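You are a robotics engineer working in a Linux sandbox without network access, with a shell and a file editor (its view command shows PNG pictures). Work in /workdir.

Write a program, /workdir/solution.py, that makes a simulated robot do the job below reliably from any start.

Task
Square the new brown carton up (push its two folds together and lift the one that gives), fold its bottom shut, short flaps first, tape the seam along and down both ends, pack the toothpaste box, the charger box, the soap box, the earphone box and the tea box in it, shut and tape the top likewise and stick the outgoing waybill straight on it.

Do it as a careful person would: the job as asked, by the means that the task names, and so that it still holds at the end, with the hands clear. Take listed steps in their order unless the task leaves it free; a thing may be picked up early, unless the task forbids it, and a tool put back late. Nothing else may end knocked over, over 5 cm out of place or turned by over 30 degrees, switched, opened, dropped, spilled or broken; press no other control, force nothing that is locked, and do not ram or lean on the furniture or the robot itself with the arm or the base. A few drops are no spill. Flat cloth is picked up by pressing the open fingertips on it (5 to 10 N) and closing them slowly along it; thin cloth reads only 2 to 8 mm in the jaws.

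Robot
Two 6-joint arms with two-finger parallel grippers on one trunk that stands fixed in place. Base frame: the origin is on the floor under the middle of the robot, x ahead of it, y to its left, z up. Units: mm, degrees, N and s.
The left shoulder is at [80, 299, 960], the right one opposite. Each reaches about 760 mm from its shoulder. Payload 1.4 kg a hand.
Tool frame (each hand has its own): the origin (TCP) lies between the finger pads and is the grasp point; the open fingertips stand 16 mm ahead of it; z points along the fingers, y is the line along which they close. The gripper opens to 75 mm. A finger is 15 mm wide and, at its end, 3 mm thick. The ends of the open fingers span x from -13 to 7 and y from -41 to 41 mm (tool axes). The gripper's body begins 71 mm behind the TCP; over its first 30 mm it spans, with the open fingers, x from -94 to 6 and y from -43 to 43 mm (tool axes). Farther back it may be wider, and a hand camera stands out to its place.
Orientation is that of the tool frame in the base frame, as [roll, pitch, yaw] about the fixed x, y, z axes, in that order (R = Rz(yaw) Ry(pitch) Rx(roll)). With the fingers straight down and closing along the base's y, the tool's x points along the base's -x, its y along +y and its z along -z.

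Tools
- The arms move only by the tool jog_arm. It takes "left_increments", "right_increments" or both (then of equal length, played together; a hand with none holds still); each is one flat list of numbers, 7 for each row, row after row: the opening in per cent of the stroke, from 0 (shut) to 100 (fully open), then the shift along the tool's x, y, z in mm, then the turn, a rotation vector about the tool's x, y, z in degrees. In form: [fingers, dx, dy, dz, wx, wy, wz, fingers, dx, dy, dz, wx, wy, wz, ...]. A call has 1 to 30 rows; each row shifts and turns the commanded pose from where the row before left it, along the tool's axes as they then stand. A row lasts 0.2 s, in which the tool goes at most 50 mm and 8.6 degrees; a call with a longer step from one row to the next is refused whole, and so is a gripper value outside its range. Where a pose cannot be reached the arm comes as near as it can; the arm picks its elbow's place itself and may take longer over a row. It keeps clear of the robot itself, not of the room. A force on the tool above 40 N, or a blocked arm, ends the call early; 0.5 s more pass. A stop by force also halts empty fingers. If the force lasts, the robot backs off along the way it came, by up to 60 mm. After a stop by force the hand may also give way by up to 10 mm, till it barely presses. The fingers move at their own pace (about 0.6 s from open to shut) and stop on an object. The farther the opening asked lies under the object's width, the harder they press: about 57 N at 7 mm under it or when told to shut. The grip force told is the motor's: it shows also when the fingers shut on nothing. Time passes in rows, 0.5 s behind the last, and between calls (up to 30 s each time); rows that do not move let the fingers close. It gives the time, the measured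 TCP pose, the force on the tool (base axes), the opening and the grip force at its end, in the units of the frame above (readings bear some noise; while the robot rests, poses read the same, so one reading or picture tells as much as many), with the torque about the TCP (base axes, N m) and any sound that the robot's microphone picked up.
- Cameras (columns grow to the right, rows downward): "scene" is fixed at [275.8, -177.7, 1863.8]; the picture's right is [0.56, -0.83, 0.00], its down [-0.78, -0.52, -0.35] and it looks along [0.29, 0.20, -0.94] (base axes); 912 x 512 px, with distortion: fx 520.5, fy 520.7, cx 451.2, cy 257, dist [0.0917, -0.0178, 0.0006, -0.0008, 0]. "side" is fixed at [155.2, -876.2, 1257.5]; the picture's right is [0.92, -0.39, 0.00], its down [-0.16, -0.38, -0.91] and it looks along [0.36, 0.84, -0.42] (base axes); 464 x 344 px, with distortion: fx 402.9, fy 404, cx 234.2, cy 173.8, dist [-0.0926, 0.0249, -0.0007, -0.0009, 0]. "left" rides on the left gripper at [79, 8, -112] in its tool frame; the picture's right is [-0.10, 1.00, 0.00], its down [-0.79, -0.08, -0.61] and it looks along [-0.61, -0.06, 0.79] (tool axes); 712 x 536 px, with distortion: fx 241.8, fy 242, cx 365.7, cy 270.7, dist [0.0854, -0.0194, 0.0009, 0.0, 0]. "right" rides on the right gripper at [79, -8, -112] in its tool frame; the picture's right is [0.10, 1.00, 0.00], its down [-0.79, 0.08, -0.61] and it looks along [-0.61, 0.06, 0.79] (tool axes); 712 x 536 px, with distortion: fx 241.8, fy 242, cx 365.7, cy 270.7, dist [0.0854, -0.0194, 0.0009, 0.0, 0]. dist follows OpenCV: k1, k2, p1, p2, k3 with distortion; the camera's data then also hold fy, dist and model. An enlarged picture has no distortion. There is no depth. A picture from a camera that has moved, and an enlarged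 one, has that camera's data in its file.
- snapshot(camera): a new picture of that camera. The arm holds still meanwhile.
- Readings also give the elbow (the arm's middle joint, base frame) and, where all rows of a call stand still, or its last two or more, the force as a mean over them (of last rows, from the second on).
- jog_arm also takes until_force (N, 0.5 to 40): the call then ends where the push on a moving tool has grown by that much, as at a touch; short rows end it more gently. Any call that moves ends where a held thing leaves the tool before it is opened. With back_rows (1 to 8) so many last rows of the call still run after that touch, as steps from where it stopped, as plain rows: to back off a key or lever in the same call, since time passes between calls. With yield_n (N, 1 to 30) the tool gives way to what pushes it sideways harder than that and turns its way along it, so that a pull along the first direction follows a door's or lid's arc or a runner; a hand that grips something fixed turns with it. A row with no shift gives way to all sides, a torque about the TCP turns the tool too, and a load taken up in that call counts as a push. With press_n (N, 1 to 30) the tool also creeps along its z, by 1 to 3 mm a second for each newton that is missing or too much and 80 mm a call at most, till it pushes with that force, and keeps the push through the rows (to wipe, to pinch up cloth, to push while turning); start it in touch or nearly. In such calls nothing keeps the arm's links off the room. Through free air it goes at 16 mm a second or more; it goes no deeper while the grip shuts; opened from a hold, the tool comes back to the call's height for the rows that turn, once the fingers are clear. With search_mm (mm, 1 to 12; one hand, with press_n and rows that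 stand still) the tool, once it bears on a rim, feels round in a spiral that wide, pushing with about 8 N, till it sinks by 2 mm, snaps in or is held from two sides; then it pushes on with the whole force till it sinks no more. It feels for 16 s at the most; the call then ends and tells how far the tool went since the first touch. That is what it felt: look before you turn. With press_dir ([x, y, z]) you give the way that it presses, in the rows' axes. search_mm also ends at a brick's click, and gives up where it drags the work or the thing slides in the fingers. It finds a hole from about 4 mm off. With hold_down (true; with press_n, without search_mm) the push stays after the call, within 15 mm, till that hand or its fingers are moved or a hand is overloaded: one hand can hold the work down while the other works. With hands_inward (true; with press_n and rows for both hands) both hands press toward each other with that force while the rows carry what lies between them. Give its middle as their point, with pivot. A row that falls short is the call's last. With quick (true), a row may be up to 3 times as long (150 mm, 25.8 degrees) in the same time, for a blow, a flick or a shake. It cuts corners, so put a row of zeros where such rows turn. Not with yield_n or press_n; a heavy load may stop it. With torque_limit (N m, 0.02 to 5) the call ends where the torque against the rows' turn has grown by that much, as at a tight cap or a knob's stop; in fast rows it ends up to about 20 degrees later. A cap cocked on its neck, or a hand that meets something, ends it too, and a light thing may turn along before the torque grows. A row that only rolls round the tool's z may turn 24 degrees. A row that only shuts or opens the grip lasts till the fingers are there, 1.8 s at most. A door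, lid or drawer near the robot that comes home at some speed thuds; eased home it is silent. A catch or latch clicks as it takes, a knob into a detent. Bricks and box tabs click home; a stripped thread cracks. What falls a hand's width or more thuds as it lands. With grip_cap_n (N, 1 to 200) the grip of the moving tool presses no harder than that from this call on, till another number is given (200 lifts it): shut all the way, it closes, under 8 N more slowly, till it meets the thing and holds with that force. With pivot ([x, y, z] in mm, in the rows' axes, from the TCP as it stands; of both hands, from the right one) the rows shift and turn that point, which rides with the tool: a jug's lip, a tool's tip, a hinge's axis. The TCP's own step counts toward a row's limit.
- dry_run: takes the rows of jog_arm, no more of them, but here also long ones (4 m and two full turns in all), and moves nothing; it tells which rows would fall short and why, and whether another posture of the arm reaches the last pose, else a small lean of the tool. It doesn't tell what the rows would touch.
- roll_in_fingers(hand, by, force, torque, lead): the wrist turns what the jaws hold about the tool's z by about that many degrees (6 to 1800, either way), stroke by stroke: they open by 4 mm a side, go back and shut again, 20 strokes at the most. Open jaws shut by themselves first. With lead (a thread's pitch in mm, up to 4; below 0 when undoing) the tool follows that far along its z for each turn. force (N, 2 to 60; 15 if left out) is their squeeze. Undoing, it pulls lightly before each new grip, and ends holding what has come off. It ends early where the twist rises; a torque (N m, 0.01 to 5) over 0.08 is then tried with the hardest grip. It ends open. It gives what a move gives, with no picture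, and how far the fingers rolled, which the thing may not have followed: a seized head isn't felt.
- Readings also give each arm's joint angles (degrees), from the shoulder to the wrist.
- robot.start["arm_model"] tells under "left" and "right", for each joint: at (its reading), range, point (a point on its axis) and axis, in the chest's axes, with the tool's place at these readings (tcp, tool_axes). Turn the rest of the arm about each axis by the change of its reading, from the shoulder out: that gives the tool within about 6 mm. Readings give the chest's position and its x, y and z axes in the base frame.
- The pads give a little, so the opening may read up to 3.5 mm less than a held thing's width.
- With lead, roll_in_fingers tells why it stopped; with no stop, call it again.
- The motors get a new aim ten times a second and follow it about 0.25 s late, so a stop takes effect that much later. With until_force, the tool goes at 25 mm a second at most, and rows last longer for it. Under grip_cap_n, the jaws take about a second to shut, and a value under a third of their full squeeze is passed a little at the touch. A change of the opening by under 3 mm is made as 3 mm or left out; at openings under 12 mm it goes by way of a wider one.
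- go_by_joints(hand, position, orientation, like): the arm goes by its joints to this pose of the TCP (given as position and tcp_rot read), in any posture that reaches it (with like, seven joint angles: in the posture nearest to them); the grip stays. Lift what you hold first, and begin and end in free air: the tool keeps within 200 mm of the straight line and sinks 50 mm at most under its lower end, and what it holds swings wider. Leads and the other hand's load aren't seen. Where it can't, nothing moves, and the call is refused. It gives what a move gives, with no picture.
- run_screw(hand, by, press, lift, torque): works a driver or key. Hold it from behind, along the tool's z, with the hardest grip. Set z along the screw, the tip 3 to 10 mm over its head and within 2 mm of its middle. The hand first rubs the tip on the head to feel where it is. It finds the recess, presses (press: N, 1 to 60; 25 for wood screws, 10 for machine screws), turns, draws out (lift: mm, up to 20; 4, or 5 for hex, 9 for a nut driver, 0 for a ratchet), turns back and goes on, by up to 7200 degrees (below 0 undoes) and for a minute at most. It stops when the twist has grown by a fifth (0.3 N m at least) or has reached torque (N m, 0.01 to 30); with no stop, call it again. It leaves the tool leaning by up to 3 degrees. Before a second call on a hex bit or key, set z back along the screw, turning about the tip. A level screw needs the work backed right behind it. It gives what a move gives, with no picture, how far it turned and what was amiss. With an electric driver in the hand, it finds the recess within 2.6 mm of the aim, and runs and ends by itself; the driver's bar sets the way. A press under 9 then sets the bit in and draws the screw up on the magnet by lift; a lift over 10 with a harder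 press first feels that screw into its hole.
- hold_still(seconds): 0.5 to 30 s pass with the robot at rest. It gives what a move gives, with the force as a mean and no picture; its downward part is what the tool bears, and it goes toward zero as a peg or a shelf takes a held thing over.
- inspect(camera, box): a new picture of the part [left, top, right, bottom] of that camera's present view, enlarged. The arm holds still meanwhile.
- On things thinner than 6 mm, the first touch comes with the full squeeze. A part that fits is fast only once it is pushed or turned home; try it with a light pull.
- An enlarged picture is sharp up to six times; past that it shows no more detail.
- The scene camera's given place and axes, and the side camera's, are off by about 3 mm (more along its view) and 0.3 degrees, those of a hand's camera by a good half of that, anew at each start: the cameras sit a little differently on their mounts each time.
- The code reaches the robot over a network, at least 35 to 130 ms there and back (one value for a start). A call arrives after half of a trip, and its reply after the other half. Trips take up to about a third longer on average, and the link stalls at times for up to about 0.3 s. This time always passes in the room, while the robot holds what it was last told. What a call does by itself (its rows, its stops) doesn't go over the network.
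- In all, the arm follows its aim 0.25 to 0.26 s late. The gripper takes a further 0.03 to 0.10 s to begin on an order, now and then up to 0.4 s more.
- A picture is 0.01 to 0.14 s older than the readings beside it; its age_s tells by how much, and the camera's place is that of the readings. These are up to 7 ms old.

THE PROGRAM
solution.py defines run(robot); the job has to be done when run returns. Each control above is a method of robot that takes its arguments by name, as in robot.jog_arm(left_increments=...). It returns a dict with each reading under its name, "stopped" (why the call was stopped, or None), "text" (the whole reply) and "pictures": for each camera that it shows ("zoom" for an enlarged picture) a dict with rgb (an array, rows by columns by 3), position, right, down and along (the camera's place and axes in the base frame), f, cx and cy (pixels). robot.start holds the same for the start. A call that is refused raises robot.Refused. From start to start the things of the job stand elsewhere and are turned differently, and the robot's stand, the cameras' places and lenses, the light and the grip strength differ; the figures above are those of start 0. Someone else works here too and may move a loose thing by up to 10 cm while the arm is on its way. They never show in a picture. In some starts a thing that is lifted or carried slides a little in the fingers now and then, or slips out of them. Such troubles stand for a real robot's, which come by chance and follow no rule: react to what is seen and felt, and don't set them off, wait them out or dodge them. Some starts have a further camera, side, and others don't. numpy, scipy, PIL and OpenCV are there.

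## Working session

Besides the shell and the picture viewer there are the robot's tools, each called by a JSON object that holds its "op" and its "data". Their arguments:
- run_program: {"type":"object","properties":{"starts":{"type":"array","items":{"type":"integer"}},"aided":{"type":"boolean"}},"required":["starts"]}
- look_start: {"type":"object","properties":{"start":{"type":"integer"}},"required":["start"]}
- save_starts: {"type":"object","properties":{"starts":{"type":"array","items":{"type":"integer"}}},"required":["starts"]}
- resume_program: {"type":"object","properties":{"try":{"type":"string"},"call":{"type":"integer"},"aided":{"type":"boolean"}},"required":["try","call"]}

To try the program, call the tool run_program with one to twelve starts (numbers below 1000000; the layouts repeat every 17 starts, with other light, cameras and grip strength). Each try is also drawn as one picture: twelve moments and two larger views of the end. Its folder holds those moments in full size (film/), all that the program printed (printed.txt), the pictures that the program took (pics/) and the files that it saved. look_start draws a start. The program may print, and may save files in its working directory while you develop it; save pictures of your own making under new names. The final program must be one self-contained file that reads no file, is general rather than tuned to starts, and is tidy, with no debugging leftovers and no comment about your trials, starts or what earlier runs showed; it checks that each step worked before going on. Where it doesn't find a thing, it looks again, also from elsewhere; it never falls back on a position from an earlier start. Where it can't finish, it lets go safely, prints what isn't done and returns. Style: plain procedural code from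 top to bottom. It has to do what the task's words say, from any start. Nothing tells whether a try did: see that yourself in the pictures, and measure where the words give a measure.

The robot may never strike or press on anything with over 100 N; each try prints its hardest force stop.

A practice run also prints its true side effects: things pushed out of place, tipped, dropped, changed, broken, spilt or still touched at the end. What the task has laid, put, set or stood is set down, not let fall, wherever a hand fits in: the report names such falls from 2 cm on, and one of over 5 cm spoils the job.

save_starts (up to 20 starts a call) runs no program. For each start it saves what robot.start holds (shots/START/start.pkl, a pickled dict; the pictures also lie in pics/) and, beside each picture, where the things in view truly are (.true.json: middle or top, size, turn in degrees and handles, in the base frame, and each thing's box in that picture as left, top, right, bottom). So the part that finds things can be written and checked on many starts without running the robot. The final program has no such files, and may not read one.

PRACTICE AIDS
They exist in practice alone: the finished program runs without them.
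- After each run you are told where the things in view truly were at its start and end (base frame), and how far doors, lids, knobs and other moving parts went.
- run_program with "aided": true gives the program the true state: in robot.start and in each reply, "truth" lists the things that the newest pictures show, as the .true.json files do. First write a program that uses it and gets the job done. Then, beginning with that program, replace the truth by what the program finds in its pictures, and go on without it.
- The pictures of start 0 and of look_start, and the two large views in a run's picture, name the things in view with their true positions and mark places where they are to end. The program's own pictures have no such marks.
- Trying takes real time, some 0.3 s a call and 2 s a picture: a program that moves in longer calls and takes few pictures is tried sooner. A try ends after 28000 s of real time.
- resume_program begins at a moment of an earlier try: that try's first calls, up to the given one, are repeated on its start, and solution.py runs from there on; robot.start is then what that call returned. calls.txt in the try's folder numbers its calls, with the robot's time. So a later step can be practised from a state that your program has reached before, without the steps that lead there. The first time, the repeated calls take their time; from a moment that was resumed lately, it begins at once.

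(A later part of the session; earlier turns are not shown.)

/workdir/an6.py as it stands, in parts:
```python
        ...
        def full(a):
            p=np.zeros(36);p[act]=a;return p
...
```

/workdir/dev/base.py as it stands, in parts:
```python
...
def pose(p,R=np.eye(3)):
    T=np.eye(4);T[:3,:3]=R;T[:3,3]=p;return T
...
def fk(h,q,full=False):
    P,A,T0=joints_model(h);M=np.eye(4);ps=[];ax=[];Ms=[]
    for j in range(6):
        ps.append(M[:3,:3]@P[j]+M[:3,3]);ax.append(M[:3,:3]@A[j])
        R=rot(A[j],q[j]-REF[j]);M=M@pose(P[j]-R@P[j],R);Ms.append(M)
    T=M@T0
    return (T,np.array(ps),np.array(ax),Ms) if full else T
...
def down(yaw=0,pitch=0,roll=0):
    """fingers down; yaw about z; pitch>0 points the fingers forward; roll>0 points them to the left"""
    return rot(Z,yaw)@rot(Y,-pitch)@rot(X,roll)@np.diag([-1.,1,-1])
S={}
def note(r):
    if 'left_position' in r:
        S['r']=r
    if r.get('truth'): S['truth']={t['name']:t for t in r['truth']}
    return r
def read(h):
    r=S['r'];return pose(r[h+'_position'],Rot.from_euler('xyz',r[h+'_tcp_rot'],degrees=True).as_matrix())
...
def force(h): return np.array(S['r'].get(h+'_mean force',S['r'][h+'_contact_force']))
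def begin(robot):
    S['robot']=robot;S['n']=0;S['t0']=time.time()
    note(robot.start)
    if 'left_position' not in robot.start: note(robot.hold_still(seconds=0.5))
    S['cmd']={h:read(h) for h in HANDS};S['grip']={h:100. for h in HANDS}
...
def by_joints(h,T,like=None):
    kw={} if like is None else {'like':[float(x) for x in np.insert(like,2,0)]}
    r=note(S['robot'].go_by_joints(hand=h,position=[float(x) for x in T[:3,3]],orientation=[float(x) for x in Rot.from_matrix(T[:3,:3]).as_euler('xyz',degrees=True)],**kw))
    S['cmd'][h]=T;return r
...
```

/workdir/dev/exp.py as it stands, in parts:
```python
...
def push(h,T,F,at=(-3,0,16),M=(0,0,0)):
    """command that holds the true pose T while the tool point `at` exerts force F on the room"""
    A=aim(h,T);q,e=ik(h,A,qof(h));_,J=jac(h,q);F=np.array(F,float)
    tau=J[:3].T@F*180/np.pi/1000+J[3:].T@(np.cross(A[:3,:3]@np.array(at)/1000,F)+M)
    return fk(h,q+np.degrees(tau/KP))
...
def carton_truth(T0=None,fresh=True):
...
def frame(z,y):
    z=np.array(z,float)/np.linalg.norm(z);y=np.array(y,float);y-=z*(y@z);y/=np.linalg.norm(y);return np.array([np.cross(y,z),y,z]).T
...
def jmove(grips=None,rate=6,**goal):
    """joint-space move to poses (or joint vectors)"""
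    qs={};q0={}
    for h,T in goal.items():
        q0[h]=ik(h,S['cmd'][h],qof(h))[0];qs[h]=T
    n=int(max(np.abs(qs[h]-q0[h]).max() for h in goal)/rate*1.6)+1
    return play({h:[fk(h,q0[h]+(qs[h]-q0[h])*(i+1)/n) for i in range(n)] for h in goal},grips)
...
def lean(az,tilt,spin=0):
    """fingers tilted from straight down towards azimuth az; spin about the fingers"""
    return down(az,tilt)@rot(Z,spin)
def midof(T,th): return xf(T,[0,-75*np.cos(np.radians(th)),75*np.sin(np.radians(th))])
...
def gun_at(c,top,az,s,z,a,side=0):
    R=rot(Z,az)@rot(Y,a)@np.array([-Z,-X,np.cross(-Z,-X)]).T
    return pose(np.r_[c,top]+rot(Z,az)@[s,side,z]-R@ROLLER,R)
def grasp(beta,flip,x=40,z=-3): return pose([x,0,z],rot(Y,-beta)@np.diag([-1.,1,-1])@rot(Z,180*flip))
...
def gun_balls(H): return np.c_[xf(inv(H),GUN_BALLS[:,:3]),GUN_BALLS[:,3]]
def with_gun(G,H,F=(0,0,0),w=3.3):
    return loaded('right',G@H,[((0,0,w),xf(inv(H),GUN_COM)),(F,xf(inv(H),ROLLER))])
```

View /workdir/view/m.png

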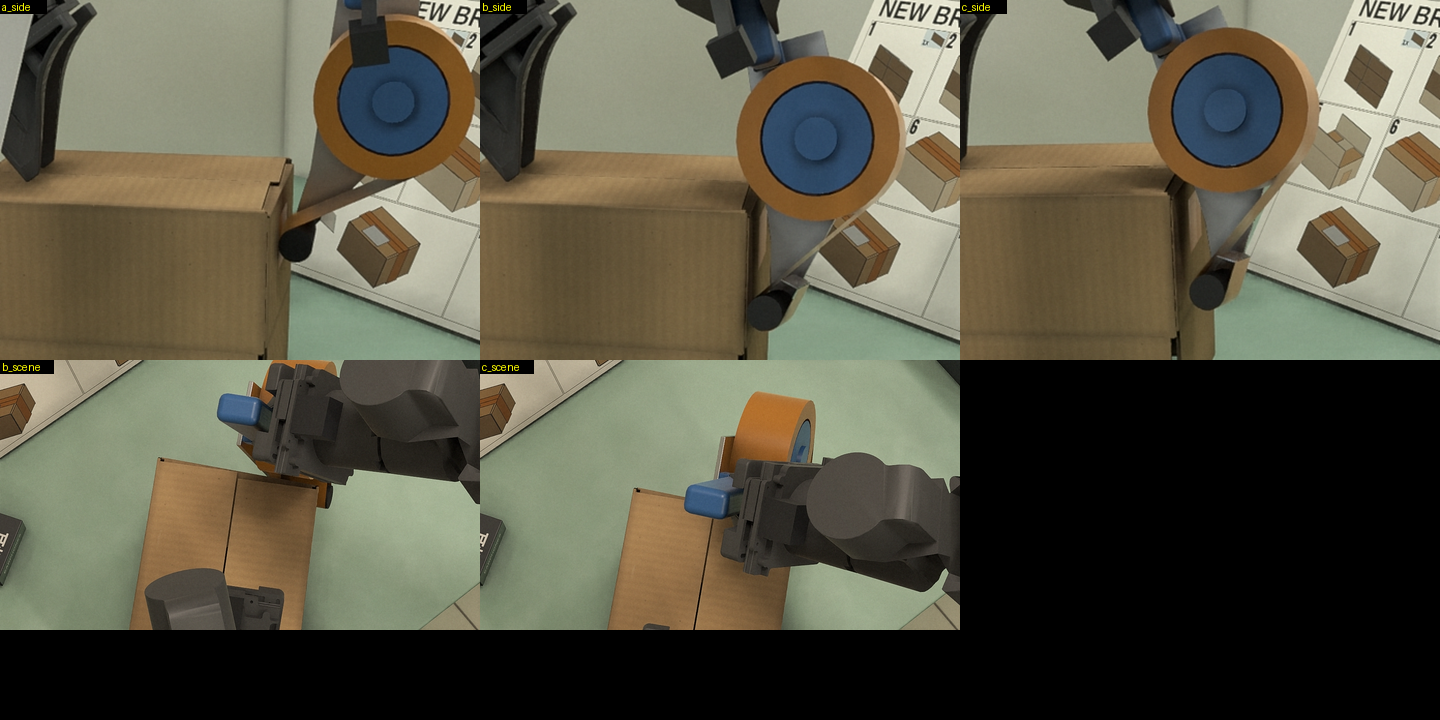

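```bash
cd /workdir
cat > solution.py <<'EOF'
import sys; sys.path.insert(0,'/workdir/dev')
from exp import *
def run(robot):
    begin(robot);rng=np.random.default_rng(0);data=[]
    print([k for k in S['r'] if k not in('text',)])
    c0={h:read(h) for h in HANDS}
    for h in HANDS:by_joints(h,pose([300,300*SIDE[h],1000],down(0,10)))
    for cen in([0,10,95,55,90,0],[10,35,95,15,80,20],[5,0,105,20,100,-30],[15,30,65,20,70,50]):
        for i in range(12):
            g={};q0={}
            for h in HANDS:
                q0[h]=ik(h,S['cmd'][h],qof(h))[0]
                for k in range(200):
                    g[h]=np.array(cen)+rng.uniform(-8,8,6)
                    if i%3==2:g[h]=q0[h]+rng.uniform(-3,3,6)
                    if fk(h,g[h])[2,3]>900:break
            qa={h:qof(h) for h in HANDS}
            jmove(rate=3 if i%2 else 6,**g);qb={h:qof(h) for h in HANDS};F={h:np.r_[force(h),S['r'][h+'_wrist_torque']] for h in HANDS}
            Tb={h:read(h) for h in HANDS}
            note(robot.hold_still(seconds=0.6))
            data+=[(h,q0[h],g[h],qa[h],qb[h],qof(h),F[h],Tb[h]) for h in HANDS]
    pickle.dump(data,open('id.pkl','wb'))
EOF
```

```text
(no output)
```

{"op": "run_program", "data": {"starts": [0,16], "aided": true}}

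```text
start 0: the program ran to its end; ended at 138 s after 98 calls; force stops 0; side effects: none; picture: runs/035_start0/film.png
truly, at the start (base frame, mm): new brown carton middle [505.0, 99.0, 752.0], turned -68.0 degrees; toothpaste box middle [484.0, 305.0, 767.0], turned -7.0 degrees; new brown carton inside top [463.0, 82.0, 828.0], turned -68.0 degrees; charger box middle [617.0, 342.0, 767.0], turned -9.0 degrees; soap box middle [493.0, 398.0, 765.0], turned 154.0 degrees; earphone box middle [725.0, 379.0, 764.0], turned 6.0 degrees; tea box middle [676.0, 196.0, 770.0], turned 105.0 degrees; outgoing waybill middle [545.0, -448.0, 825.0], turned -69.0 degrees; new brown carton front bottom flap middle [422.0, 66.0, 752.0], turned to 0.0 degrees (shut 90.0, open 0.0); new brown carton left bottom flap middle [413.0, 100.0, 758.0], turned to 0.0 degrees (shut 90.0, open 0.0); new brown carton back bottom flap middle [478.0, -74.0, 761.0], turned to 0.0 degrees (shut 90.0, open 0.0); new brown carton left wall middle [492.0, 131.0, 758.0], turned to 2.0 degrees (shut 90.0, open 0.0); new brown carton right bottom flap middle [495.0, -105.0, 754.0], turned to -0.0 degrees (shut 90.0, open 0.0); door lever middle [189.0, 572.0, 1021.0], turned to -0.0 degrees (shut 0.0, open 40.0); new brown carton left top flap middle [571.0, 163.0, 758.0], turned to 0.0 degrees (shut 90.0, open 0.0); new brown carton back wall middle [560.0, -41.0, 761.0], turned to 178.0 degrees (shut 90.0, open 0.0)
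truly, at the end (base frame, mm): new brown carton middle [505.0, 99.0, 752.0], turned -68.0 degrees; toothpaste box middle [484.0, 305.0, 767.0], turned -7.0 degrees; new brown carton inside top [463.0, 82.0, 828.0], turned -68.0 degrees; charger box middle [617.0, 342.0, 767.0], turned -9.0 degrees; soap box middle [493.0, 398.0, 765.0], turned 154.0 degrees; earphone box middle [725.0, 379.0, 764.0], turned 6.0 degrees; tea box middle [676.0, 196.0, 770.0], turned 105.0 degrees; outgoing waybill middle [545.0, -448.0, 825.0], turned -69.0 degrees; new brown carton back wall middle [560.0, -41.0, 761.0], turned to 178.0 degrees (shut 90.0, open 0.0); new brown carton back top flap middle [643.0, -8.0, 761.0], turned to 0.0 degrees (shut 90.0, open 0.0); new brown carton back bottom flap middle [478.0, -74.0, 761.0], turned to 0.0 degrees (shut 90.0, open 0.0); new brown carton right bottom flap middle [495.0, -105.0, 754.0], turned to -0.0 degrees (shut 90.0, open 0.0); blue tape gun middle [557.0, -257.0, 779.0], turned 8.0 degrees; new brown carton front top flap middle [587.0, 132.0, 752.0], turned to 0.0 degrees (shut 90.0, open 0.0); new brown carton left wall middle [492.0, 131.0, 758.0], turned to 2.0 degrees (shut 90.0, open 0.0); new brown carton left top flap middle [571.0, 163.0, 758.0], turned to 0.0 degrees (shut 90.0, open 0.0)
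truly, parts that move: new brown carton front bottom flap turns from 90 (shut) to 0 (open) degrees: 0 at the start, 0 to 0 on the way, 0 at the end; new brown carton left bottom flap turns from 90 (shut) to 0 (open) degrees: 0 at the start, 0 to 0 on the way, 0 at the end; new brown carton back bottom flap turns from 90 (shut) to 0 (open) degrees: 0 at the start, 0 to 0 on the way, 0 at the end; new brown carton left wall turns from 90 (shut) to 0 (open) degrees: 2 at the start, 2 to 2 on the way, 2 at the end; new brown carton right bottom flap turns from 90 (shut) to 0 (open) degrees: -0 at the start, -0 to -0 on the way, -0 at the end; door lever turns from 0 (shut) to 40 (open) degrees: -0 at the start, -0 to -0 on the way, -0 at the end; new brown carton left top flap turns from 90 (shut) to 0 (open) degrees: 0 at the start, 0 to 0 on the way, 0 at the end; new brown carton back wall turns from 90 (shut) to 0 (open) degrees: 178 at the start, 178 to 178 on the way, 178 at the end
['stopped', 'clock', 'left_position', 'left_tcp_rot', 'left_contact_force', 'left_wrist_torque', 'left_finger_gap', 'left_grip_force', 'left_joint angles', 'left_elbow', 'right_position', 'right_tcp_rot', 'right_contact_force', 'right_wrist_torque', 'right_finger_gap', 'right_grip_force', 'right_joint angles', 'right_elbow', 'chest position', 'chest axes', 'truth', 'pictures', 'arm_model']
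STOPPED stopped in row 4 (right hand): the arm was blocked (hand on the other arm); the commanded pose is now the measured one

start 16: the program ran to its end; ended at 135 s after 98 calls; force stops 0; side effects: none; picture: runs/035_start16/film.png
truly, at the start (base frame, mm): new brown carton middle [500.0, 110.0, 752.0], turned -90.0 degrees; toothpaste box middle [378.0, 442.0, 767.0], turned -103.0 degrees; new brown carton inside top [455.0, 110.0, 828.0], turned -90.0 degrees; charger box middle [420.0, 312.0, 767.0], turned 28.0 degrees; soap box middle [568.0, 400.0, 765.0], turned 120.0 degrees; earphone box middle [683.0, 219.0, 764.0], turned 124.0 degrees; tea box middle [666.0, 398.0, 770.0], turned -55.0 degrees; outgoing waybill middle [490.0, -405.0, 825.0], turned -90.0 degrees; new brown carton back bottom flap middle [411.0, -40.0, 761.0], turned to 0.0 degrees (shut 90.0, open 0.0); new brown carton left bottom flap middle [415.0, 145.0, 758.0], turned to 0.0 degrees (shut 90.0, open 0.0); new brown carton right bottom flap middle [415.0, -75.0, 754.0], turned to -0.0 degrees (shut 90.0, open 0.0); new brown carton front bottom flap middle [411.0, 110.0, 752.0], turned to 0.0 degrees (shut 90.0, open 0.0); new brown carton left wall middle [500.0, 145.0, 758.0], turned to 2.0 degrees (shut 90.0, open 0.0); new brown carton back wall middle [500.0, -40.0, 761.0], turned to 178.0 degrees (shut 90.0, open 0.0); new brown carton right wall middle [500.0, -75.0, 754.0], turned to 2.0 degrees (shut 90.0, open 0.0); door lever middle [189.0, 572.0, 1021.0], turned to -0.0 degrees (shut 0.0, open 40.0)
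truly, at the end (base frame, mm): new brown carton middle [500.0, 110.0, 752.0], turned -90.0 degrees; toothpaste box middle [378.0, 442.0, 767.0], turned -103.0 degrees; new brown carton inside top [455.0, 110.0, 828.0], turned -90.0 degrees; charger box middle [420.0, 312.0, 767.0], turned 28.0 degrees; soap box middle [568.0, 400.0, 765.0], turned 120.0 degrees; earphone box middle [683.0, 219.0, 764.0], turned 124.0 degrees; tea box middle [666.0, 398.0, 770.0], turned -55.0 degrees; outgoing waybill middle [490.0, -405.0, 825.0], turned -90.0 degrees; new brown carton back top flap middle [589.0, -40.0, 761.0], turned to 0.0 degrees (shut 90.0, open 0.0); new brown carton back wall middle [500.0, -40.0, 761.0], turned to 178.0 degrees (shut 90.0, open 0.0); new brown carton right wall middle [500.0, -75.0, 754.0], turned to 2.0 degrees (shut 90.0, open 0.0); new brown carton front top flap middle [589.0, 110.0, 752.0], turned to 0.0 degrees (shut 90.0, open 0.0); new brown carton back bottom flap middle [411.0, -40.0, 761.0], turned to 0.0 degrees (shut 90.0, open 0.0); blue tape gun middle [534.0, -256.0, 779.0], turned 10.0 degrees; new brown carton right bottom flap middle [415.0, -75.0, 754.0], turned to -0.0 degrees (shut 90.0, open 0.0); new brown carton left top flap middle [585.0, 145.0, 758.0], turned to 0.0 degrees (shut 90.0, open 0.0)
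truly, parts that move: new brown carton back bottom flap turns from 90 (shut) to 0 (open) degrees: 0 at the start, 0 to 0 on the way, 0 at the end; new brown carton left bottom flap turns from 90 (shut) to 0 (open) degrees: 0 at the start, 0 to 0 on the way, 0 at the end; new brown carton right bottom flap turns from 90 (shut) to 0 (open) degrees: -0 at the start, -0 to -0 on the way, -0 at the end; new brown carton front bottom flap turns from 90 (shut) to 0 (open) degrees: 0 at the start, 0 to 0 on the way, 0 at the end; new brown carton left wall turns from 90 (shut) to 0 (open) degrees: 2 at the start, 2 to 2 on the way, 2 at the end; new brown carton back wall turns from 90 (shut) to 0 (open) degrees: 178 at the start, 178 to 178 on the way, 178 at the end; new brown carton right wall turns from 90 (shut) to 0 (open) degrees: 2 at the start, 2 to 2 on the way, 2 at the end; door lever turns from 0 (shut) to 40 (open) degrees: -0 at the start, -0 to -0 on the way, -0 at the end
['stopped', 'clock', 'left_position', 'left_tcp_rot', 'left_contact_force', 'left_wrist_torque', 'left_finger_gap', 'left_grip_force', 'left_joint angles', 'left_elbow', 'right_position', 'right_tcp_rot', 'right_contact_force', 'right_wrist_torque', 'right_finger_gap', 'right_grip_force', 'right_joint angles', 'right_elbow', 'chest position', 'chest axes', 'truth', 'pictures', 'arm_model']
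STOPPED stopped in row 4 (right hand): the arm was blocked (hand on the other arm); the commanded pose is now the measured one
```

```bash
cd /workdir; cat > t4.py <<'EOF'
import sys; sys.path.insert(0,'/workdir/dev')
from exp import *
import matplotlib; 
EOF
python3 -c "import matplotlib" 2>&1 | tail -1; cat > t4.py <<'EOF'
import sys; sys.path.insert(0,'/workdir/dev')
from exp import *
np.set_printoptions(precision=2)
im=np.full((4*210,6*220,3),255,'u1')
for a,s in enumerate((0,16)):
  D=pickle.load(open(f'runs/035_start{s}/id.pkl','rb'))
  for b,h in enumerate(HANDS):
    d=[x for x in D if x[0]==h];q0,g,qa,qb,qc=[np.array([x[i] for x in d]) for i in range(1,6)]
    lag=g-qb;mv=qb-qa;ok=np.abs(lag).max(1)<6
    print(s,h,'creep after',np.abs(qc-qb).mean(0),'fk err',np.mean([x[7][:3,3]-fk(h,x[4])[:3,3] for x in d],0),np.std([x[7][:3,3]-fk(h,x[4])[:3,3] for x in d],0))
    for j in range(6):
        k=ok&(np.abs(mv[:,j])>0.5);A=np.c_[np.ones(k.sum()),np.sign(mv[k,j])];c=np.linalg.lstsq(A,lag[k,j],rcond=None)[0]
        print('   J%d bias %.2f fric %.2f res %.2f'%(j+1,*c,np.std(lag[k,j]-A@c)),end='')
        ox,oy=110+220*j,105+210*(2*a+b);cv2.line(im,(ox-100,oy),(ox+100,oy),(200,200,200));cv2.line(im,(ox,oy-100),(ox,oy+100),(200,200,200))
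        for t in(-2,-1,1,2):cv2.line(im,(ox-4,oy-t*35),(ox+4,oy-t*35),(0,0,0))
        for i in np.where(ok)[0]:cv2.circle(im,(int(ox+np.clip(mv[i,j],-12,12)*8),int(oy-lag[i,j]*35)),2,[(255,0,0),(0,160,0),(0,0,255),(0,0,0)][i//12],-1)
    print()
Image.fromarray(im).save('view/m.png')
EOF
python3 t4.py
```

```text
ModuleNotFoundError: No module named 'matplotlib'
0 left creep after [0.02 0.01 0.01 0.02 0.03 0.02] fk err [ 0.02 -0.03 -0.  ] [0.23 0.27 0.33]
   J1 bias 0.08 fric 0.21 res 0.09   J2 bias -0.15 fric 0.85 res 0.28   J3 bias -0.11 fric 0.44 res 0.43   J4 bias -0.13 fric 0.72 res 0.68   J5 bias 0.13 fric 0.49 res 0.35   J6 bias 0.19 fric 0.39 res 0.34
0 right creep after [0.03 0.03 0.02 0.03 0.03 0.03] fk err [-0.03  0.01 -0.03] [0.17 0.29 0.33]
   J1 bias 0.06 fric 0.20 res 0.09   J2 bias -0.12 fric 0.74 res 0.21   J3 bias -0.05 fric 0.59 res 0.31   J4 bias 0.26 fric 0.53 res 0.66   J5 bias 0.03 fric 0.45 res 0.14   J6 bias -0.02 fric 0.36 res 0.19
16 left creep after [0.02 0.03 0.03 0.03 0.04 0.02] fk err [-0.02  0.05 -0.11] [0.22 0.21 0.3 ]
   J1 bias 0.11 fric 0.18 res 0.16   J2 bias -0.06 fric 0.76 res 0.33   J3 bias -0.04 fric 0.60 res 0.65   J4 bias -0.24 fric 0.68 res 0.79   J5 bias 0.16 fric 0.39 res 0.40   J6 bias 0.18 fric 0.31 res 0.37
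16 right creep after [0.03 0.02 0.03 0.04 0.03 0.01] fk err [ 0.06 -0.    0.06] [0.21 0.26 0.39]
   J1 bias 0.02 fric 0.26 res 0.20   J2 bias -0.03 fric 0.72 res 0.27   J3 bias -0.16 fric 0.56 res 0.43   J4 bias 0.28 fric 0.59 res 0.74   J5 bias -0.03 fric 0.58 res 0.19   J6 bias 0.03 fric 0.45 res 0.18
```

View /workdir/view/m.png

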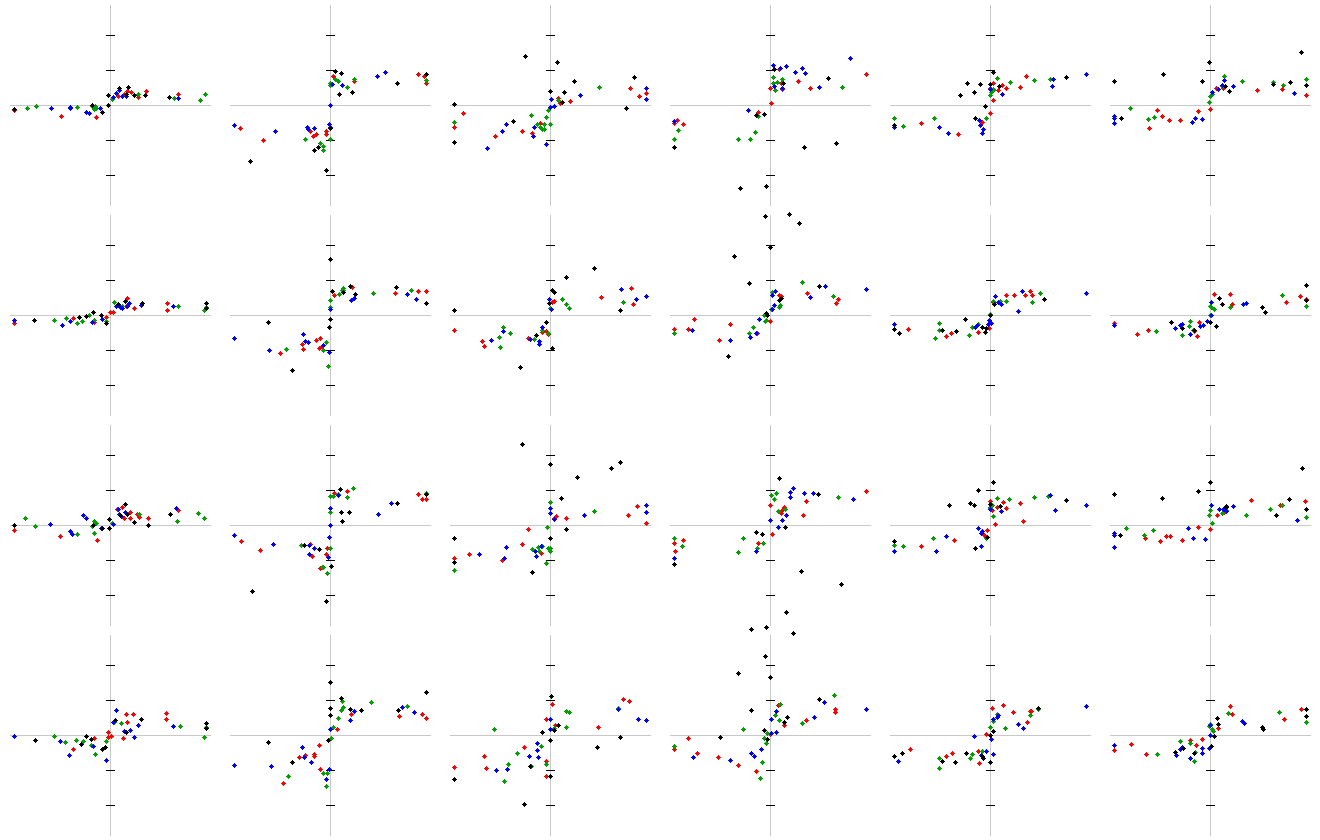

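```bash
cd /workdir
mkdir -p src; cat > src/a_base.py <<'EOF'
"""Squares up a carton, tapes its bottom, packs five boxes, tapes its top and labels it.

Units are mm, degrees and N. A pose is a 4 x 4 matrix in the base frame.
"""
import cv2
import numpy as np
from scipy.optimize import least_squares
from scipy.spatial.transform import Rotation

HANDS = ('left', 'right')
SIDE = {'left': 1.0, 'right': -1.0}
X, Y, Z = np.eye(3)
STATE = {}
ARM = {}


# ---------------------------------------------------------------- geometry

def rot(axis, degrees):
    a = np.asarray(axis, float) / np.linalg.norm(axis)
    k = np.array([[0, -a[2], a[1]], [a[2], 0, -a[0]], [-a[1], a[0], 0]])
    return np.eye(3) + sin(degrees) * k + (1 - cos(degrees)) * k @ k


def sin(degrees):
    return np.sin(np.radians(degrees))


def cos(degrees):
    return np.cos(np.radians(degrees))


def wrap(degrees, period=360):
    return (degrees + period / 2) % period - period / 2


def heading(vector):
    return np.degrees(np.arctan2(vector[1], vector[0]))


def unit(vector):
    return vector / (np.linalg.norm(vector, axis=-1, keepdims=True) + 1e-12)


def pose(position, turn=np.eye(3)):
    T = np.eye(4)
    T[:3, :3], T[:3, 3] = turn, position
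    return T


def shift(x=0.0, y=0.0, z=0.0):
    return pose([x, y, z])


def inv(T):
    return pose(-T[:3, :3].T @ T[:3, 3], T[:3, :3].T)


def xf(T, points):
    return np.asarray(points) @ T[:3, :3].T + T[:3, 3]


def to_vector(R):
    return np.degrees(Rotation.from_matrix(R).as_rotvec())


def from_vector(w):
    return Rotation.from_rotvec(np.radians(w)).as_matrix()


def axes(z, y):
    """The rotation with this z axis whose y axis lies as near to y as it can."""
    z = unit(np.asarray(z, float))
    y = unit(y - z * (y @ z))
    return np.array([np.cross(y, z), y, z]).T


def lean(towards=0.0, tilt=0.0, spin=0.0):
    """Fingers tilted from straight down towards a heading, then spun about their own axis."""
    return rot(Z, towards) @ rot(Y, -tilt) @ np.diag([-1.0, 1, -1]) @ rot(Z, spin)


def placed(point, turn, at):
    """The pose with this rotation that brings its own point `at` to `point`."""
    return pose(np.asarray(point, float) - turn @ at, turn)


def blend(A, B, t, at=np.zeros(3)):
    turn = A[:3, :3] @ from_vector(to_vector(A[:3, :3].T @ B[:3, :3]) * t)
    return placed(xf(A, at) * (1 - t) + xf(B, at) * t, turn, at)


def rows_between(A, B, step, turn):
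    angle = np.degrees(np.arccos(np.clip((np.sum(A[:3, :3] * B[:3, :3]) - 1) / 2, -1, 1)))
    return max(np.linalg.norm(B[:3, 3] - A[:3, 3]) / step, angle / turn)


def block(middle, yaw, size):
    """An obstacle: its middle, its axes and its half sizes."""
    return np.array(middle, float), rot(Z, yaw), np.array(size) / 2


def fail(why):
    raise RuntimeError(why)


EOF
cat > src/b_arm.py <<'EOF'
# ---------------------------------------------------------------- the arms' model

LOW = np.array([-148.0, -88, 2, -88, 2, -118])
HIGH = np.array([173.0, 118, 175, 88, 178, 118])
UPRIGHT = np.array([0.0, 0, 90, 0, 90, 0])
STIFFNESS = np.radians([80.0, 80, 80, 10, 10, 10])      # N m per degree
FRICTION = np.array([0.22, 0.78, 0.62, 0.72, 0.5, 0.4])  # degrees by which a joint trails
TIP = np.array([-3.0, 0, 16])


def joint_lines(hand):
    s, y = SIDE[hand], 300 * SIDE[hand]
    points = np.array([[60, y, 960], [80, y, 960], [80, y, 1224], [325, y, 1284], [399, y, 1284], [434.3, y, 1284]])
    lines = np.array([[0, 0, -s], [0, 1, 0], [0, 1, 0], [0, 1, 0], [0, 0, s], [-s, 0, 0]])
    cross = np.array([np.cross(a, np.eye(3)).T for a in lines])
    return points, lines, cross, pose([565.3, y, 1240], rot(Y, 90))


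JOINTS = {hand: joint_lines(hand) for hand in HANDS}


def links(hand, q):
    """How each link has moved from the upright posture, and the tool's pose; q may be many."""
    points, _, cross, tool = JOINTS[hand]
    t = np.radians(np.asarray(q) - UPRIGHT)[..., None, None]
    M = np.zeros(t.shape[:-2] + (4, 4))
    M[..., :3, :3] = np.eye(3) + np.sin(t) * cross + (1 - np.cos(t)) * (cross @ cross)
    M[..., :3, 3] = points - (M[..., :3, :3] @ points[:, :, None])[..., 0]
    M[..., 3, 3] = 1
    for j in range(1, 6):
        M[..., j, :, :] = M[..., j - 1, :, :] @ M[..., j, :, :]
    return M, M[..., 5, :, :] @ tool


def levers(hand, q):
    """The tool's pose, and a point on each joint's axis and its direction."""
    points, lines = JOINTS[hand][:2]
    M, T = links(hand, q)
    return T, (M[:, :3, :3] @ points[:, :, None])[..., 0] + M[:, :3, 3], (M[:, :3, :3] @ lines[:, :, None])[..., 0]


def torques(hand, q, loads):
    """Joint torques with which points of the tool exert these forces."""
    T, points, lines = levers(hand, q)
    return sum((np.sum(lines * np.cross(xf(T, at) - points, force), 1) / 1000 for force, at in loads), np.zeros(6))


def tool_pose(hand, q, errors=None):
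    """Where the tool truly is at these joint readings, given the arm's calibrated errors."""
    errors = ARM[hand]['errors'] if errors is None else errors
    T, _, lines = levers(hand, q + errors[:6])
    return pose(T[:3, 3], from_vector(errors[6:9] @ lines[3:]) @ T[:3, :3]), lines


def solve(hand, T, q, errors=None, tries=40):
    """Joint readings, near q, that bring the tool to T, and by how much they miss it."""
    weights = np.array([1, 1, 1, 3, 3, 3.0])
    q = np.array(q, float)
    for _ in range(tries):
        F = tool_pose(hand, q, errors)[0]
        miss = np.r_[T[:3, 3] - F[:3, 3], to_vector(T[:3, :3] @ F[:3, :3].T)] * weights
        if miss @ miss < 0.003:
            break
        _, points, lines = levers(hand, q)
        J = np.r_[np.radians(np.cross(lines, F[:3, 3] - points)).T, lines.T] * weights[:, None]
        step = np.linalg.solve(J.T @ J + 0.05 * np.eye(6), J.T @ miss)
        moved = np.clip(q + step * min(1, 25 / np.abs(step).max()), LOW, HIGH)
        if np.abs(moved - q).max() < 0.002:
            break
        q = moved
    return q, np.linalg.norm(miss)


def posture(hand, T):
    """Like solve, without a posture to start from."""
    towards = -SIDE[hand] * heading(T[:2, 3] - [60, 300 * SIDE[hand]])
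    found = []
    for pitch, roll in ((30, 0), (30, 90), (30, -90), (-20, 0)):
        found.append(solve(hand, T, [towards, 20, 100, pitch, 90, roll], tries=25))
        if found[-1][1] < 0.5:
            break
    return min(found, key=lambda f: f[1])


def postures(hand, poses):
    """Joint readings along a row of poses, or None where one is out of reach."""
    found = []
    for T in poses:
        q, miss = solve(hand, T, found[-1]) if found else posture(hand, T)
        if miss > 1:
            return None
        found.append(q)
    return np.array(found)


def margin(q):
    return np.minimum(q - LOW, HIGH - q).min()


# ---------------------------------------------------------------- keeping clear

def hand_balls(gap):
    """Balls (x, y, z, radius in the tool frame) that fill the fingers, the gripper, its camera and the wrist."""
    balls = [(x, y, z, 22) for x in (-74, -44, -14) for y in (-24, 24) for z in (-92, -116)]
    balls += [(79, 0, -118, 22), (50, 0, -122, 12), (20, 0, -126, 12), (-44, 0, -140, 38), (-44, 0, -170, 42)]
    for z in (12, 0, -14, -28, -44, -60):
        r = max(4, 1.5 + 0.13 * (16 - z))
        for x in np.arange(7 - r, r - 13 - 0.9 * (12 - z), -1.7 * r):
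            balls += [(x, side * (gap / 2 + r - 2), z, r) for side in (-1, 1)]
    return np.array(balls, float)


def arm_balls(hand, postures_, gap, held=None):
    M, T = links(hand, np.atleast_2d(postures_) + ARM[hand]['errors'][:6])
    tool = hand_balls(gap) if held is None else np.r_[hand_balls(gap), held]
    points = JOINTS[hand][0]
    parts = [(T, tool[:, :3]), (M[:, 2], np.linspace(points[2], points[3], 6)), (M[:, 1], np.linspace(points[1], points[2], 4)[1:3])]
    middles = np.concatenate([p @ F[:, :3, :3].transpose(0, 2, 1) + F[:, None, :3, 3] for F, p in parts], 1)
    return middles, np.r_[tool[:, 3], np.full(8, 42.0)]


def as_obstacle(hand, q, gap, held=None):
    middles, radii = arm_balls(hand, q, gap, held)
    keep = (radii > 11) | (np.arange(len(radii)) % 5 == 0)
    return middles[0][keep], np.maximum(radii[keep], 14)


def clearance(hand, postures_, blocks, gap, held=None, other=None):
    """For each posture, how far the arm and what it holds stay from the blocks and the other arm."""
    middles, radii = arm_balls(hand, postures_, gap, held)
    far = np.full(middles.shape[:2], 1e3)
    for middle, turn, half in blocks:
        out = np.abs((middles - middle) @ turn) - half
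        far = np.minimum(far, np.linalg.norm(np.maximum(out, 0), axis=2) + np.minimum(out.max(2), 0))
    if other is not None:
        squares = (middles ** 2).sum(2)[..., None] - 2 * middles @ other[0].T + (other[0] ** 2).sum(1)
        far = np.minimum(far, (np.sqrt(np.maximum(squares, 0)) - other[1]).min(2) - 15)
    return (far - radii).min(1)


def other_hand(hand):
    return HANDS[hand == 'left']


def other_arm(hand):
    other = other_hand(hand)
    return as_obstacle(other, joints(other), finger_gap(other), ARM[other]['held'])


def route(hand, start, end, blocks, gap, room=28):
    """Postures from start to end between which the joints can move evenly without touching anything."""
    other, held = other_arm(hand), ARM[hand]['held']
    weights = np.array([7, 7, 6, 4, 3, 1.5])

    def far(q):
        return clearance(hand, q, blocks, gap, held, other)

    def length(step):
        return np.linalg.norm(step * weights, axis=-1)

    def free(a, b):
        q = np.linspace(a, b, int(length(b - a) / 15) + 2)
        need = np.minimum(ends[0] + 0.08 * length(q - start), ends[1] + 0.08 * length(q - end)) - 3
        return (far(q) >= np.minimum(room, need)).all()

    ends = far(np.array([start, end]))
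    if free(start, end):
        return [start, end]
    chance = np.random.default_rng(1)
    t = chance.random((600, 1))
    vias = start * (1 - t) + end * t + chance.normal(size=(600, 6)) * chance.uniform(4, 35, (600, 1))
    vias = np.clip(vias, LOW + 5, HIGH - 5)
    vias = vias[far(vias) > room]
    outward, inward = [], []
    for via in vias[np.argsort(length(vias - start) + length(vias - end))][:200]:
        out, home = free(start, via), free(via, end)
        if out and home:
            return [start, via, end]
        outward += [via] * bool(out)
        inward += [via] * bool(home)
    for a in outward[:14]:
        for b in inward[:14]:
            if free(a, b):
                return [start, a, b, end]
    return route(hand, start, end, blocks, gap, room / 2) if room > 10 else fail(f'no clear way for the {hand} arm')


# ---------------------------------------------------------------- moving

def note(reply):
    if 'left_position' in reply:
        STATE['reply'] = reply
    STATE['heard'] += [line for line in reply.get('text', '').split('\n') if line.startswith('heard')]
    return reply


def reading(hand):
    reply = STATE['reply']
    return pose(reply[hand + '_position'], Rotation.from_euler('xyz', reply[hand + '_tcp_rot'], degrees=True).as_matrix())


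def joints(hand):
    told = np.array(STATE['reply'][hand + '_joint angles'])[[0, 1, 3, 4, 5, 6]]
    return solve(hand, reading(hand), told, np.zeros(9), 4)[0]


def where(hand):
    return tool_pose(hand, joints(hand))[0]


def finger_gap(hand):
    return STATE['reply'][hand + '_finger_gap']


def take_stock(hand):
    """Makes the place where the arm stands its aim, as the robot does after a stop."""
    ARM[hand].update(sent=reading(hand), q=joints(hand), aim=where(hand), force=np.zeros(3), way=np.zeros(6), trim=np.zeros(6))


def begin(robot):
    STATE.update(robot=robot, heard=[])
    note(robot.start if 'left_position' in robot.start else robot.hold_still(seconds=0.5))
    for hand in HANDS:
        ARM[hand] = dict(errors=np.zeros(9), opening=100.0, point=TIP, weight=[], held=None)
        take_stock(hand)


def command(hand, q, force=np.zeros(3)):
    """The pose to ask of the soft arm so that it reaches q and exerts this force there."""
    arm = ARM[hand]
    arm['way'] = np.clip(arm['way'] + (q - arm['q']) / 0.15, -1, 1)
    arm['q'], arm['force'] = q, force
    give = torques(hand, q, arm['weight'] + [(force, arm['point'])]) / STIFFNESS
    return links(hand, np.clip(q + give + FRICTION * arm['way'] + arm['trim'], LOW + 0.5, HIGH - 0.5))[1]


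def send(tracks, openings=None, **options):
    """Plays rows of commanded poses, for one hand or both. Tells whether they all ran."""
    last = {hand: ARM[hand]['sent'] for hand in tracks}
    rows = []
    for k in range(len(next(iter(tracks.values())))):
        parts = int(max(rows_between(last[hand], tracks[hand][k], 49, 8.4) for hand in tracks)) + 1
        rows += [{hand: blend(last[hand], tracks[hand][k], (i + 1) / parts) for hand in tracks} for i in range(parts)]
        last = rows[-1]
    for hand, opening in (openings or {}).items():
        ARM[hand]['opening'] = float(opening)
    for first in range(0, len(rows), 30):
        increments = {hand + '_increments': [] for hand in tracks}
        for row in rows[first:first + 30]:
            for hand, T in row.items():
                step = inv(ARM[hand]['sent']) @ T
                increments[hand + '_increments'] += [ARM[hand]['opening'], *step[:3, 3].tolist(), *to_vector(step[:3, :3]).tolist()]
                ARM[hand]['sent'] = T
        reply = note(STATE['robot'].jog_arm(**increments, **options))
        if reply['stopped'] or 'out of reach' in reply['text']:
            print('cut short:', reply['stopped'] or [line for line in reply['text'].split('\n') if 'out of reach' in line])
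            for hand in tracks:
                take_stock(hand)
            return False
    return True


def follow(step=25, turn=6, openings=None, **ways):
    """Moves the hands together in straight lines through their stations: poses, or (pose, force to exert)."""
    ways = {hand: way if isinstance(way, list) else [way] for hand, way in ways.items()}
    tracks = {hand: [] for hand in ways}
    for k in range(max(map(len, ways.values()))):
        goals = {hand: way[min(k, len(way) - 1)] for hand, way in ways.items()}
        goals = {hand: goal if isinstance(goal, tuple) else (goal, np.zeros(3)) for hand, goal in goals.items()}
        rows = int(max(max(rows_between(ARM[hand]['aim'], T, step, turn), np.linalg.norm(force - ARM[hand]['force']) * 4 / step)
                       for hand, (T, force) in goals.items())) + 1
        for hand, (T, force) in goals.items():
            arm = ARM[hand]
            before = arm['force']
            for t in np.arange(1, rows + 1) / rows:
                q, miss = solve(hand, blend(arm['aim'], T, t, arm['point']), arm['q'])
                if miss > 8:
                    for moved in ways:
                        take_stock(moved)
                    fail(f'the {hand} arm cannot reach {T[:3, 3].round()}')
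                tracks[hand].append(command(hand, q, before * (1 - t) + np.asarray(force) * t))
            arm['aim'] = T
    return send(tracks, openings)


def travel(hand, T, blocks, opening=None):
    """Takes the hand to T through free air, by a way that keeps clear of the blocks and the other arm."""
    arm = ARM[hand]
    end, miss = posture(hand, T)
    if miss > 2:
        fail(f'the {hand} arm cannot reach {T[:3, 3].round()}')
    way = route(hand, arm['q'], end, blocks, max(finger_gap(hand), 0.75 * (opening or 0)))
    pace = (38, 6.5) if arm['held'] is None else (28, 5)
    track = []
    arm['trim'] = arm['trim'] * bool(arm['weight'])
    for a, b in zip(way, way[1:]):
        poses = links(hand, np.linspace(a, b, 21))[1]
        rows = int(20 * max(rows_between(A, B, *pace) for A, B in zip(poses, poses[1:]))) + 1
        track += [command(hand, q) for q in np.linspace(a, b, rows + 1)[1:]]
    arm['aim'] = T
    return send({hand: track}, None if opening is None else {hand: opening})


def fingers(rows=3, **openings):
    return send({hand: [ARM[hand]['sent']] * rows for hand in openings}, openings)


def off_aim(hand):
    """How far the hand's working point stands from where it should."""
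    arm = ARM[hand]
    return xf(where(hand), arm['point']) - xf(arm['aim'], arm['point'])


def trim(hand, against=None, gain=1.0):
    """Learns from the readings how far the arm stays off its aim, except along what it presses against."""
    arm = ARM[hand]
    free = arm['aim'] if against is None else pose(against * (off_aim(hand) @ against)) @ arm['aim']
    q = joints(hand)
    error = solve(hand, free, q)[0] - q
    arm['trim'] = np.clip(arm['trim'] + gain * error, -7, 7)
    return error


def settle(*hands, within=1.5):
    """Corrects the hands, in free air, until they stand where they should."""
    for _ in range(3):
        off = [hand for hand in hands if np.linalg.norm(off_aim(hand)) > within]
        if not off:
            return
        for hand in off:
            error = trim(hand)
            ARM[hand]['way'] = np.where(np.abs(error) > 0.12, np.sign(error), ARM[hand]['way'])
        send({hand: [command(hand, ARM[hand]['q'], ARM[hand]['force'])] for hand in off})


def wait(seconds):
    note(STATE['robot'].hold_still(seconds=seconds))


EOF
cat > build.py <<'EOF'
import glob,sys
s=''.join(open(f).read() for f in sorted(glob.glob('/workdir/src/*.py'))).rstrip()+'\n'
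open('/workdir/dev/lib.py','w').write(s)
if len(sys.argv)>1: open('/workdir/solution.py','w').write(s)
print(s.count('\n'),'lines')
EOF
cat > dev/aid.py <<'EOF'
from lib import *
import lib, pickle, time
from PIL import Image
import vis, exp
np.set_printoptions(precision=1,suppress=True,linewidth=170)
ERR16={h:np.r_[exp.OFF[h],exp.WR[h]] for h in HANDS}
def resume(robot,errors=ERR16,sent=None):
    begin(robot);exp.S['robot']=robot
    for h in HANDS:
        if errors:ARM[h]['errors']=errors[h]
        take_stock(h);ARM[h]['opening']=100. if finger_gap(h)>73 else 0. if STATE['reply'][h+'_grip_force']>20 else finger_gap(h)/0.75
        # the spring torques give the command
        q=joints(h);T,p,l=levers(h,q);r=STATE['reply']
        tau=-(np.sum(l*np.cross(T[:3,3]-p,r[h+'_contact_force']),1)/1000+l@np.array(r[h+'_wrist_torque']))
        ARM[h]['sent']=links(h,q+tau/STIFFNESS)[1] if not sent or h not in sent else sent[h]
def report(tag,fresh=True):
    T,th,fl=exp.carton_truth(fresh=fresh)
    print(tag,'th',th,'mid',exp.midof(T,th),'X',(T[:3,0]*100).round(),'Y',(T[:3,1]*100).round(),'fl',fl.round(),STATE['heard']);STATE['heard'].clear()
    return T,th,fl
shots=exp.shots
def things(): return exp.things()+exp.FIXED
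def save(name='state'): pickle.dump(ARM,open(name+'.pkl','wb'))
def restore(robot,path):
    begin(robot);exp.S['robot']=robot;ARM.update(pickle.load(open(path,'rb')))
def ncalls(): return STATE['reply']['clock']
EOF
python3 build.py; cat > t1.py <<'EOF'
import sys; sys.path.insert(0,'/workdir/dev')
from aid import *
for h in HANDS:
    ARM[h]=dict(errors=ERR16[h])
    q=np.array([20,30,90,20,70,30.]);print(np.abs(links(h,q)[1]-exp.fk(h,q)).max())
    d,R=exp.err(h,q);T=exp.fk(h,q);print((tool_pose(h,q)[0]-pose(T[:3,3]+d,R@T[:3,:3])).round(2).tolist())
    t=time.time();print(posture(h,tool_pose(h,q)[0]),time.time()-t)
D=pickle.load(open('runs/035_start16/id.pkl','rb'))[:60]
E=[]
for h,q0,g,qa,qb,qc,F,Tb in D:
    T,p,l=levers(h,qb);tau=-(np.sum(l*np.cross(T[:3,3]-p,F[:3]),1)/1000+l@F[3:]);E.append(np.r_[tau/STIFFNESS,g-qb])
E=np.array(E);np.set_printoptions(precision=2)
print([np.polyfit(E[:,6+j],E[:,j],1) for j in range(6)],np.std(E[:,:6]-E[:,6:],0))
EOF
python3 t1.py
```

```text
443 lines
1.1102230246251565e-16
[[0.0, -0.0, 0.0, -0.0], [-0.0, 0.0, 0.0, 0.0], [-0.0, 0.0, -0.0, 0.0], [0.0, 0.0, 0.0, 0.0]]
(array([20., 30., 90., 20., 70., 30.]), np.float64(0.003459191560436735)) 0.0018305778503417969
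1.1102230246251565e-16
[[-0.0, -0.0, -0.0, -0.01], [-0.0, 0.0, 0.0, -0.01], [0.0, -0.0, -0.0, 0.02], [0.0, 0.0, 0.0, 0.0]]
(array([20., 30., 90., 20., 70., 30.]), np.float64(0.02691906783514683)) 0.0008282661437988281
[array([ 0.32, -0.  ]), array([-0.05, -0.17]), array([1.2 , 0.19]), array([-1.11, -0.13]), array([0.65, 0.02]), array([0.54, 0.03])] [0.36 0.96 0.71 5.76 1.08 0.43]
```

```bash
cd /workdir; python3 - <<'EOF'
s=open('/workdir/dev/aid.py').read()
a=s.index("        # the spring");b=s.index("def report")
s=s[:a]+"        if sent and h in sent:ARM[h]['sent']=sent[h]\n"+s[b:]
s+='''
ROLLER=exp.ROLLER;gun_at=exp.gun_at;grasp=exp.grasp
def hold_gun(H,w=3.3):
    ARM['right'].update(point=xf(inv(H),ROLLER),weight=[(w*Z,xf(inv(H),exp.GUN_COM))],held=exp.gun_balls(H));exp.S['gun held']=True
def gun_truth():
    return exp.S['truth'].get('blue tape gun')
'''
open('/workdir/dev/aid.py','w').write(s)
EOF
cat > solution.py <<'EOF'
import sys; sys.path.insert(0,'/workdir/dev')
from aid import *
def run(robot):
    resume(robot);exp.S['r']=STATE['reply']
    T,th,fl=report('free');m=exp.midof(T,th)[:2];az=heading(T[:3,1]);D=rot(Z,az);O=np.r_[m,929]
    H=grasp(20,1,42);hold_gun(H)
    R=lean(az+180,40);p=O+D@[45,0,0]
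    ARM['left'].update(sent=exp.push('left',exp.tip(p,R),[0,0,-15]),opening=55,force=np.array([0,0,-15.]))
    ARM['right']['sent']=exp.with_gun(gun_at(m,929,az,-170,-45,0),H)
    def show(tag):
        G=where('right')@inv(H);print(tag,D.T@(xf(G,ROLLER)-O),(D.T@G[:3,0]*100).round(),(D.T@G[:3,2]*100).round(),ARM['right']['trim'],STATE['heard']);STATE['heard'].clear()
    def check():
        report('');g=gun_truth();G=where('right')@inv(H)
        if g:print('   true-model',D.T@(g['centre']-xf(G,[93.9,16.4,0])),g['tilt'])
    def step(s,z,a,n=None,F=0):
        n=None if n is None else D@unit(np.array([n[0],0,n[1]],float))
        follow(8,3,right=(gun_at(m,929,az,s,z,a)@H,np.zeros(3) if n is None else F*n));trim('right',n,0.8);show('%d %d'%(s,z))
    step(-145,-50,0);settle('right');show('settled');check()
    step(-127,-50,0,(1,0),3);step(-127,-50,0,(1,0),5)
    for z in(-40,-25,-12,-2):step(-127,z,0,(1,0),5)
    check();shots('a',[520,10,930],110,('side','scene'))
    step(-124,6,0,(1,-0.4),4);step(-119,11,2,(1,-1),4);step(-110,13,4,(0.3,-1),5)
    for s in(-95,-75,-55,-35):step(s,12,(s+115)/5,(0,-1),8)
    check();shots('b',[520,10,930],110,('side','scene'));save()
EOF
```

```text
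(no output)
```

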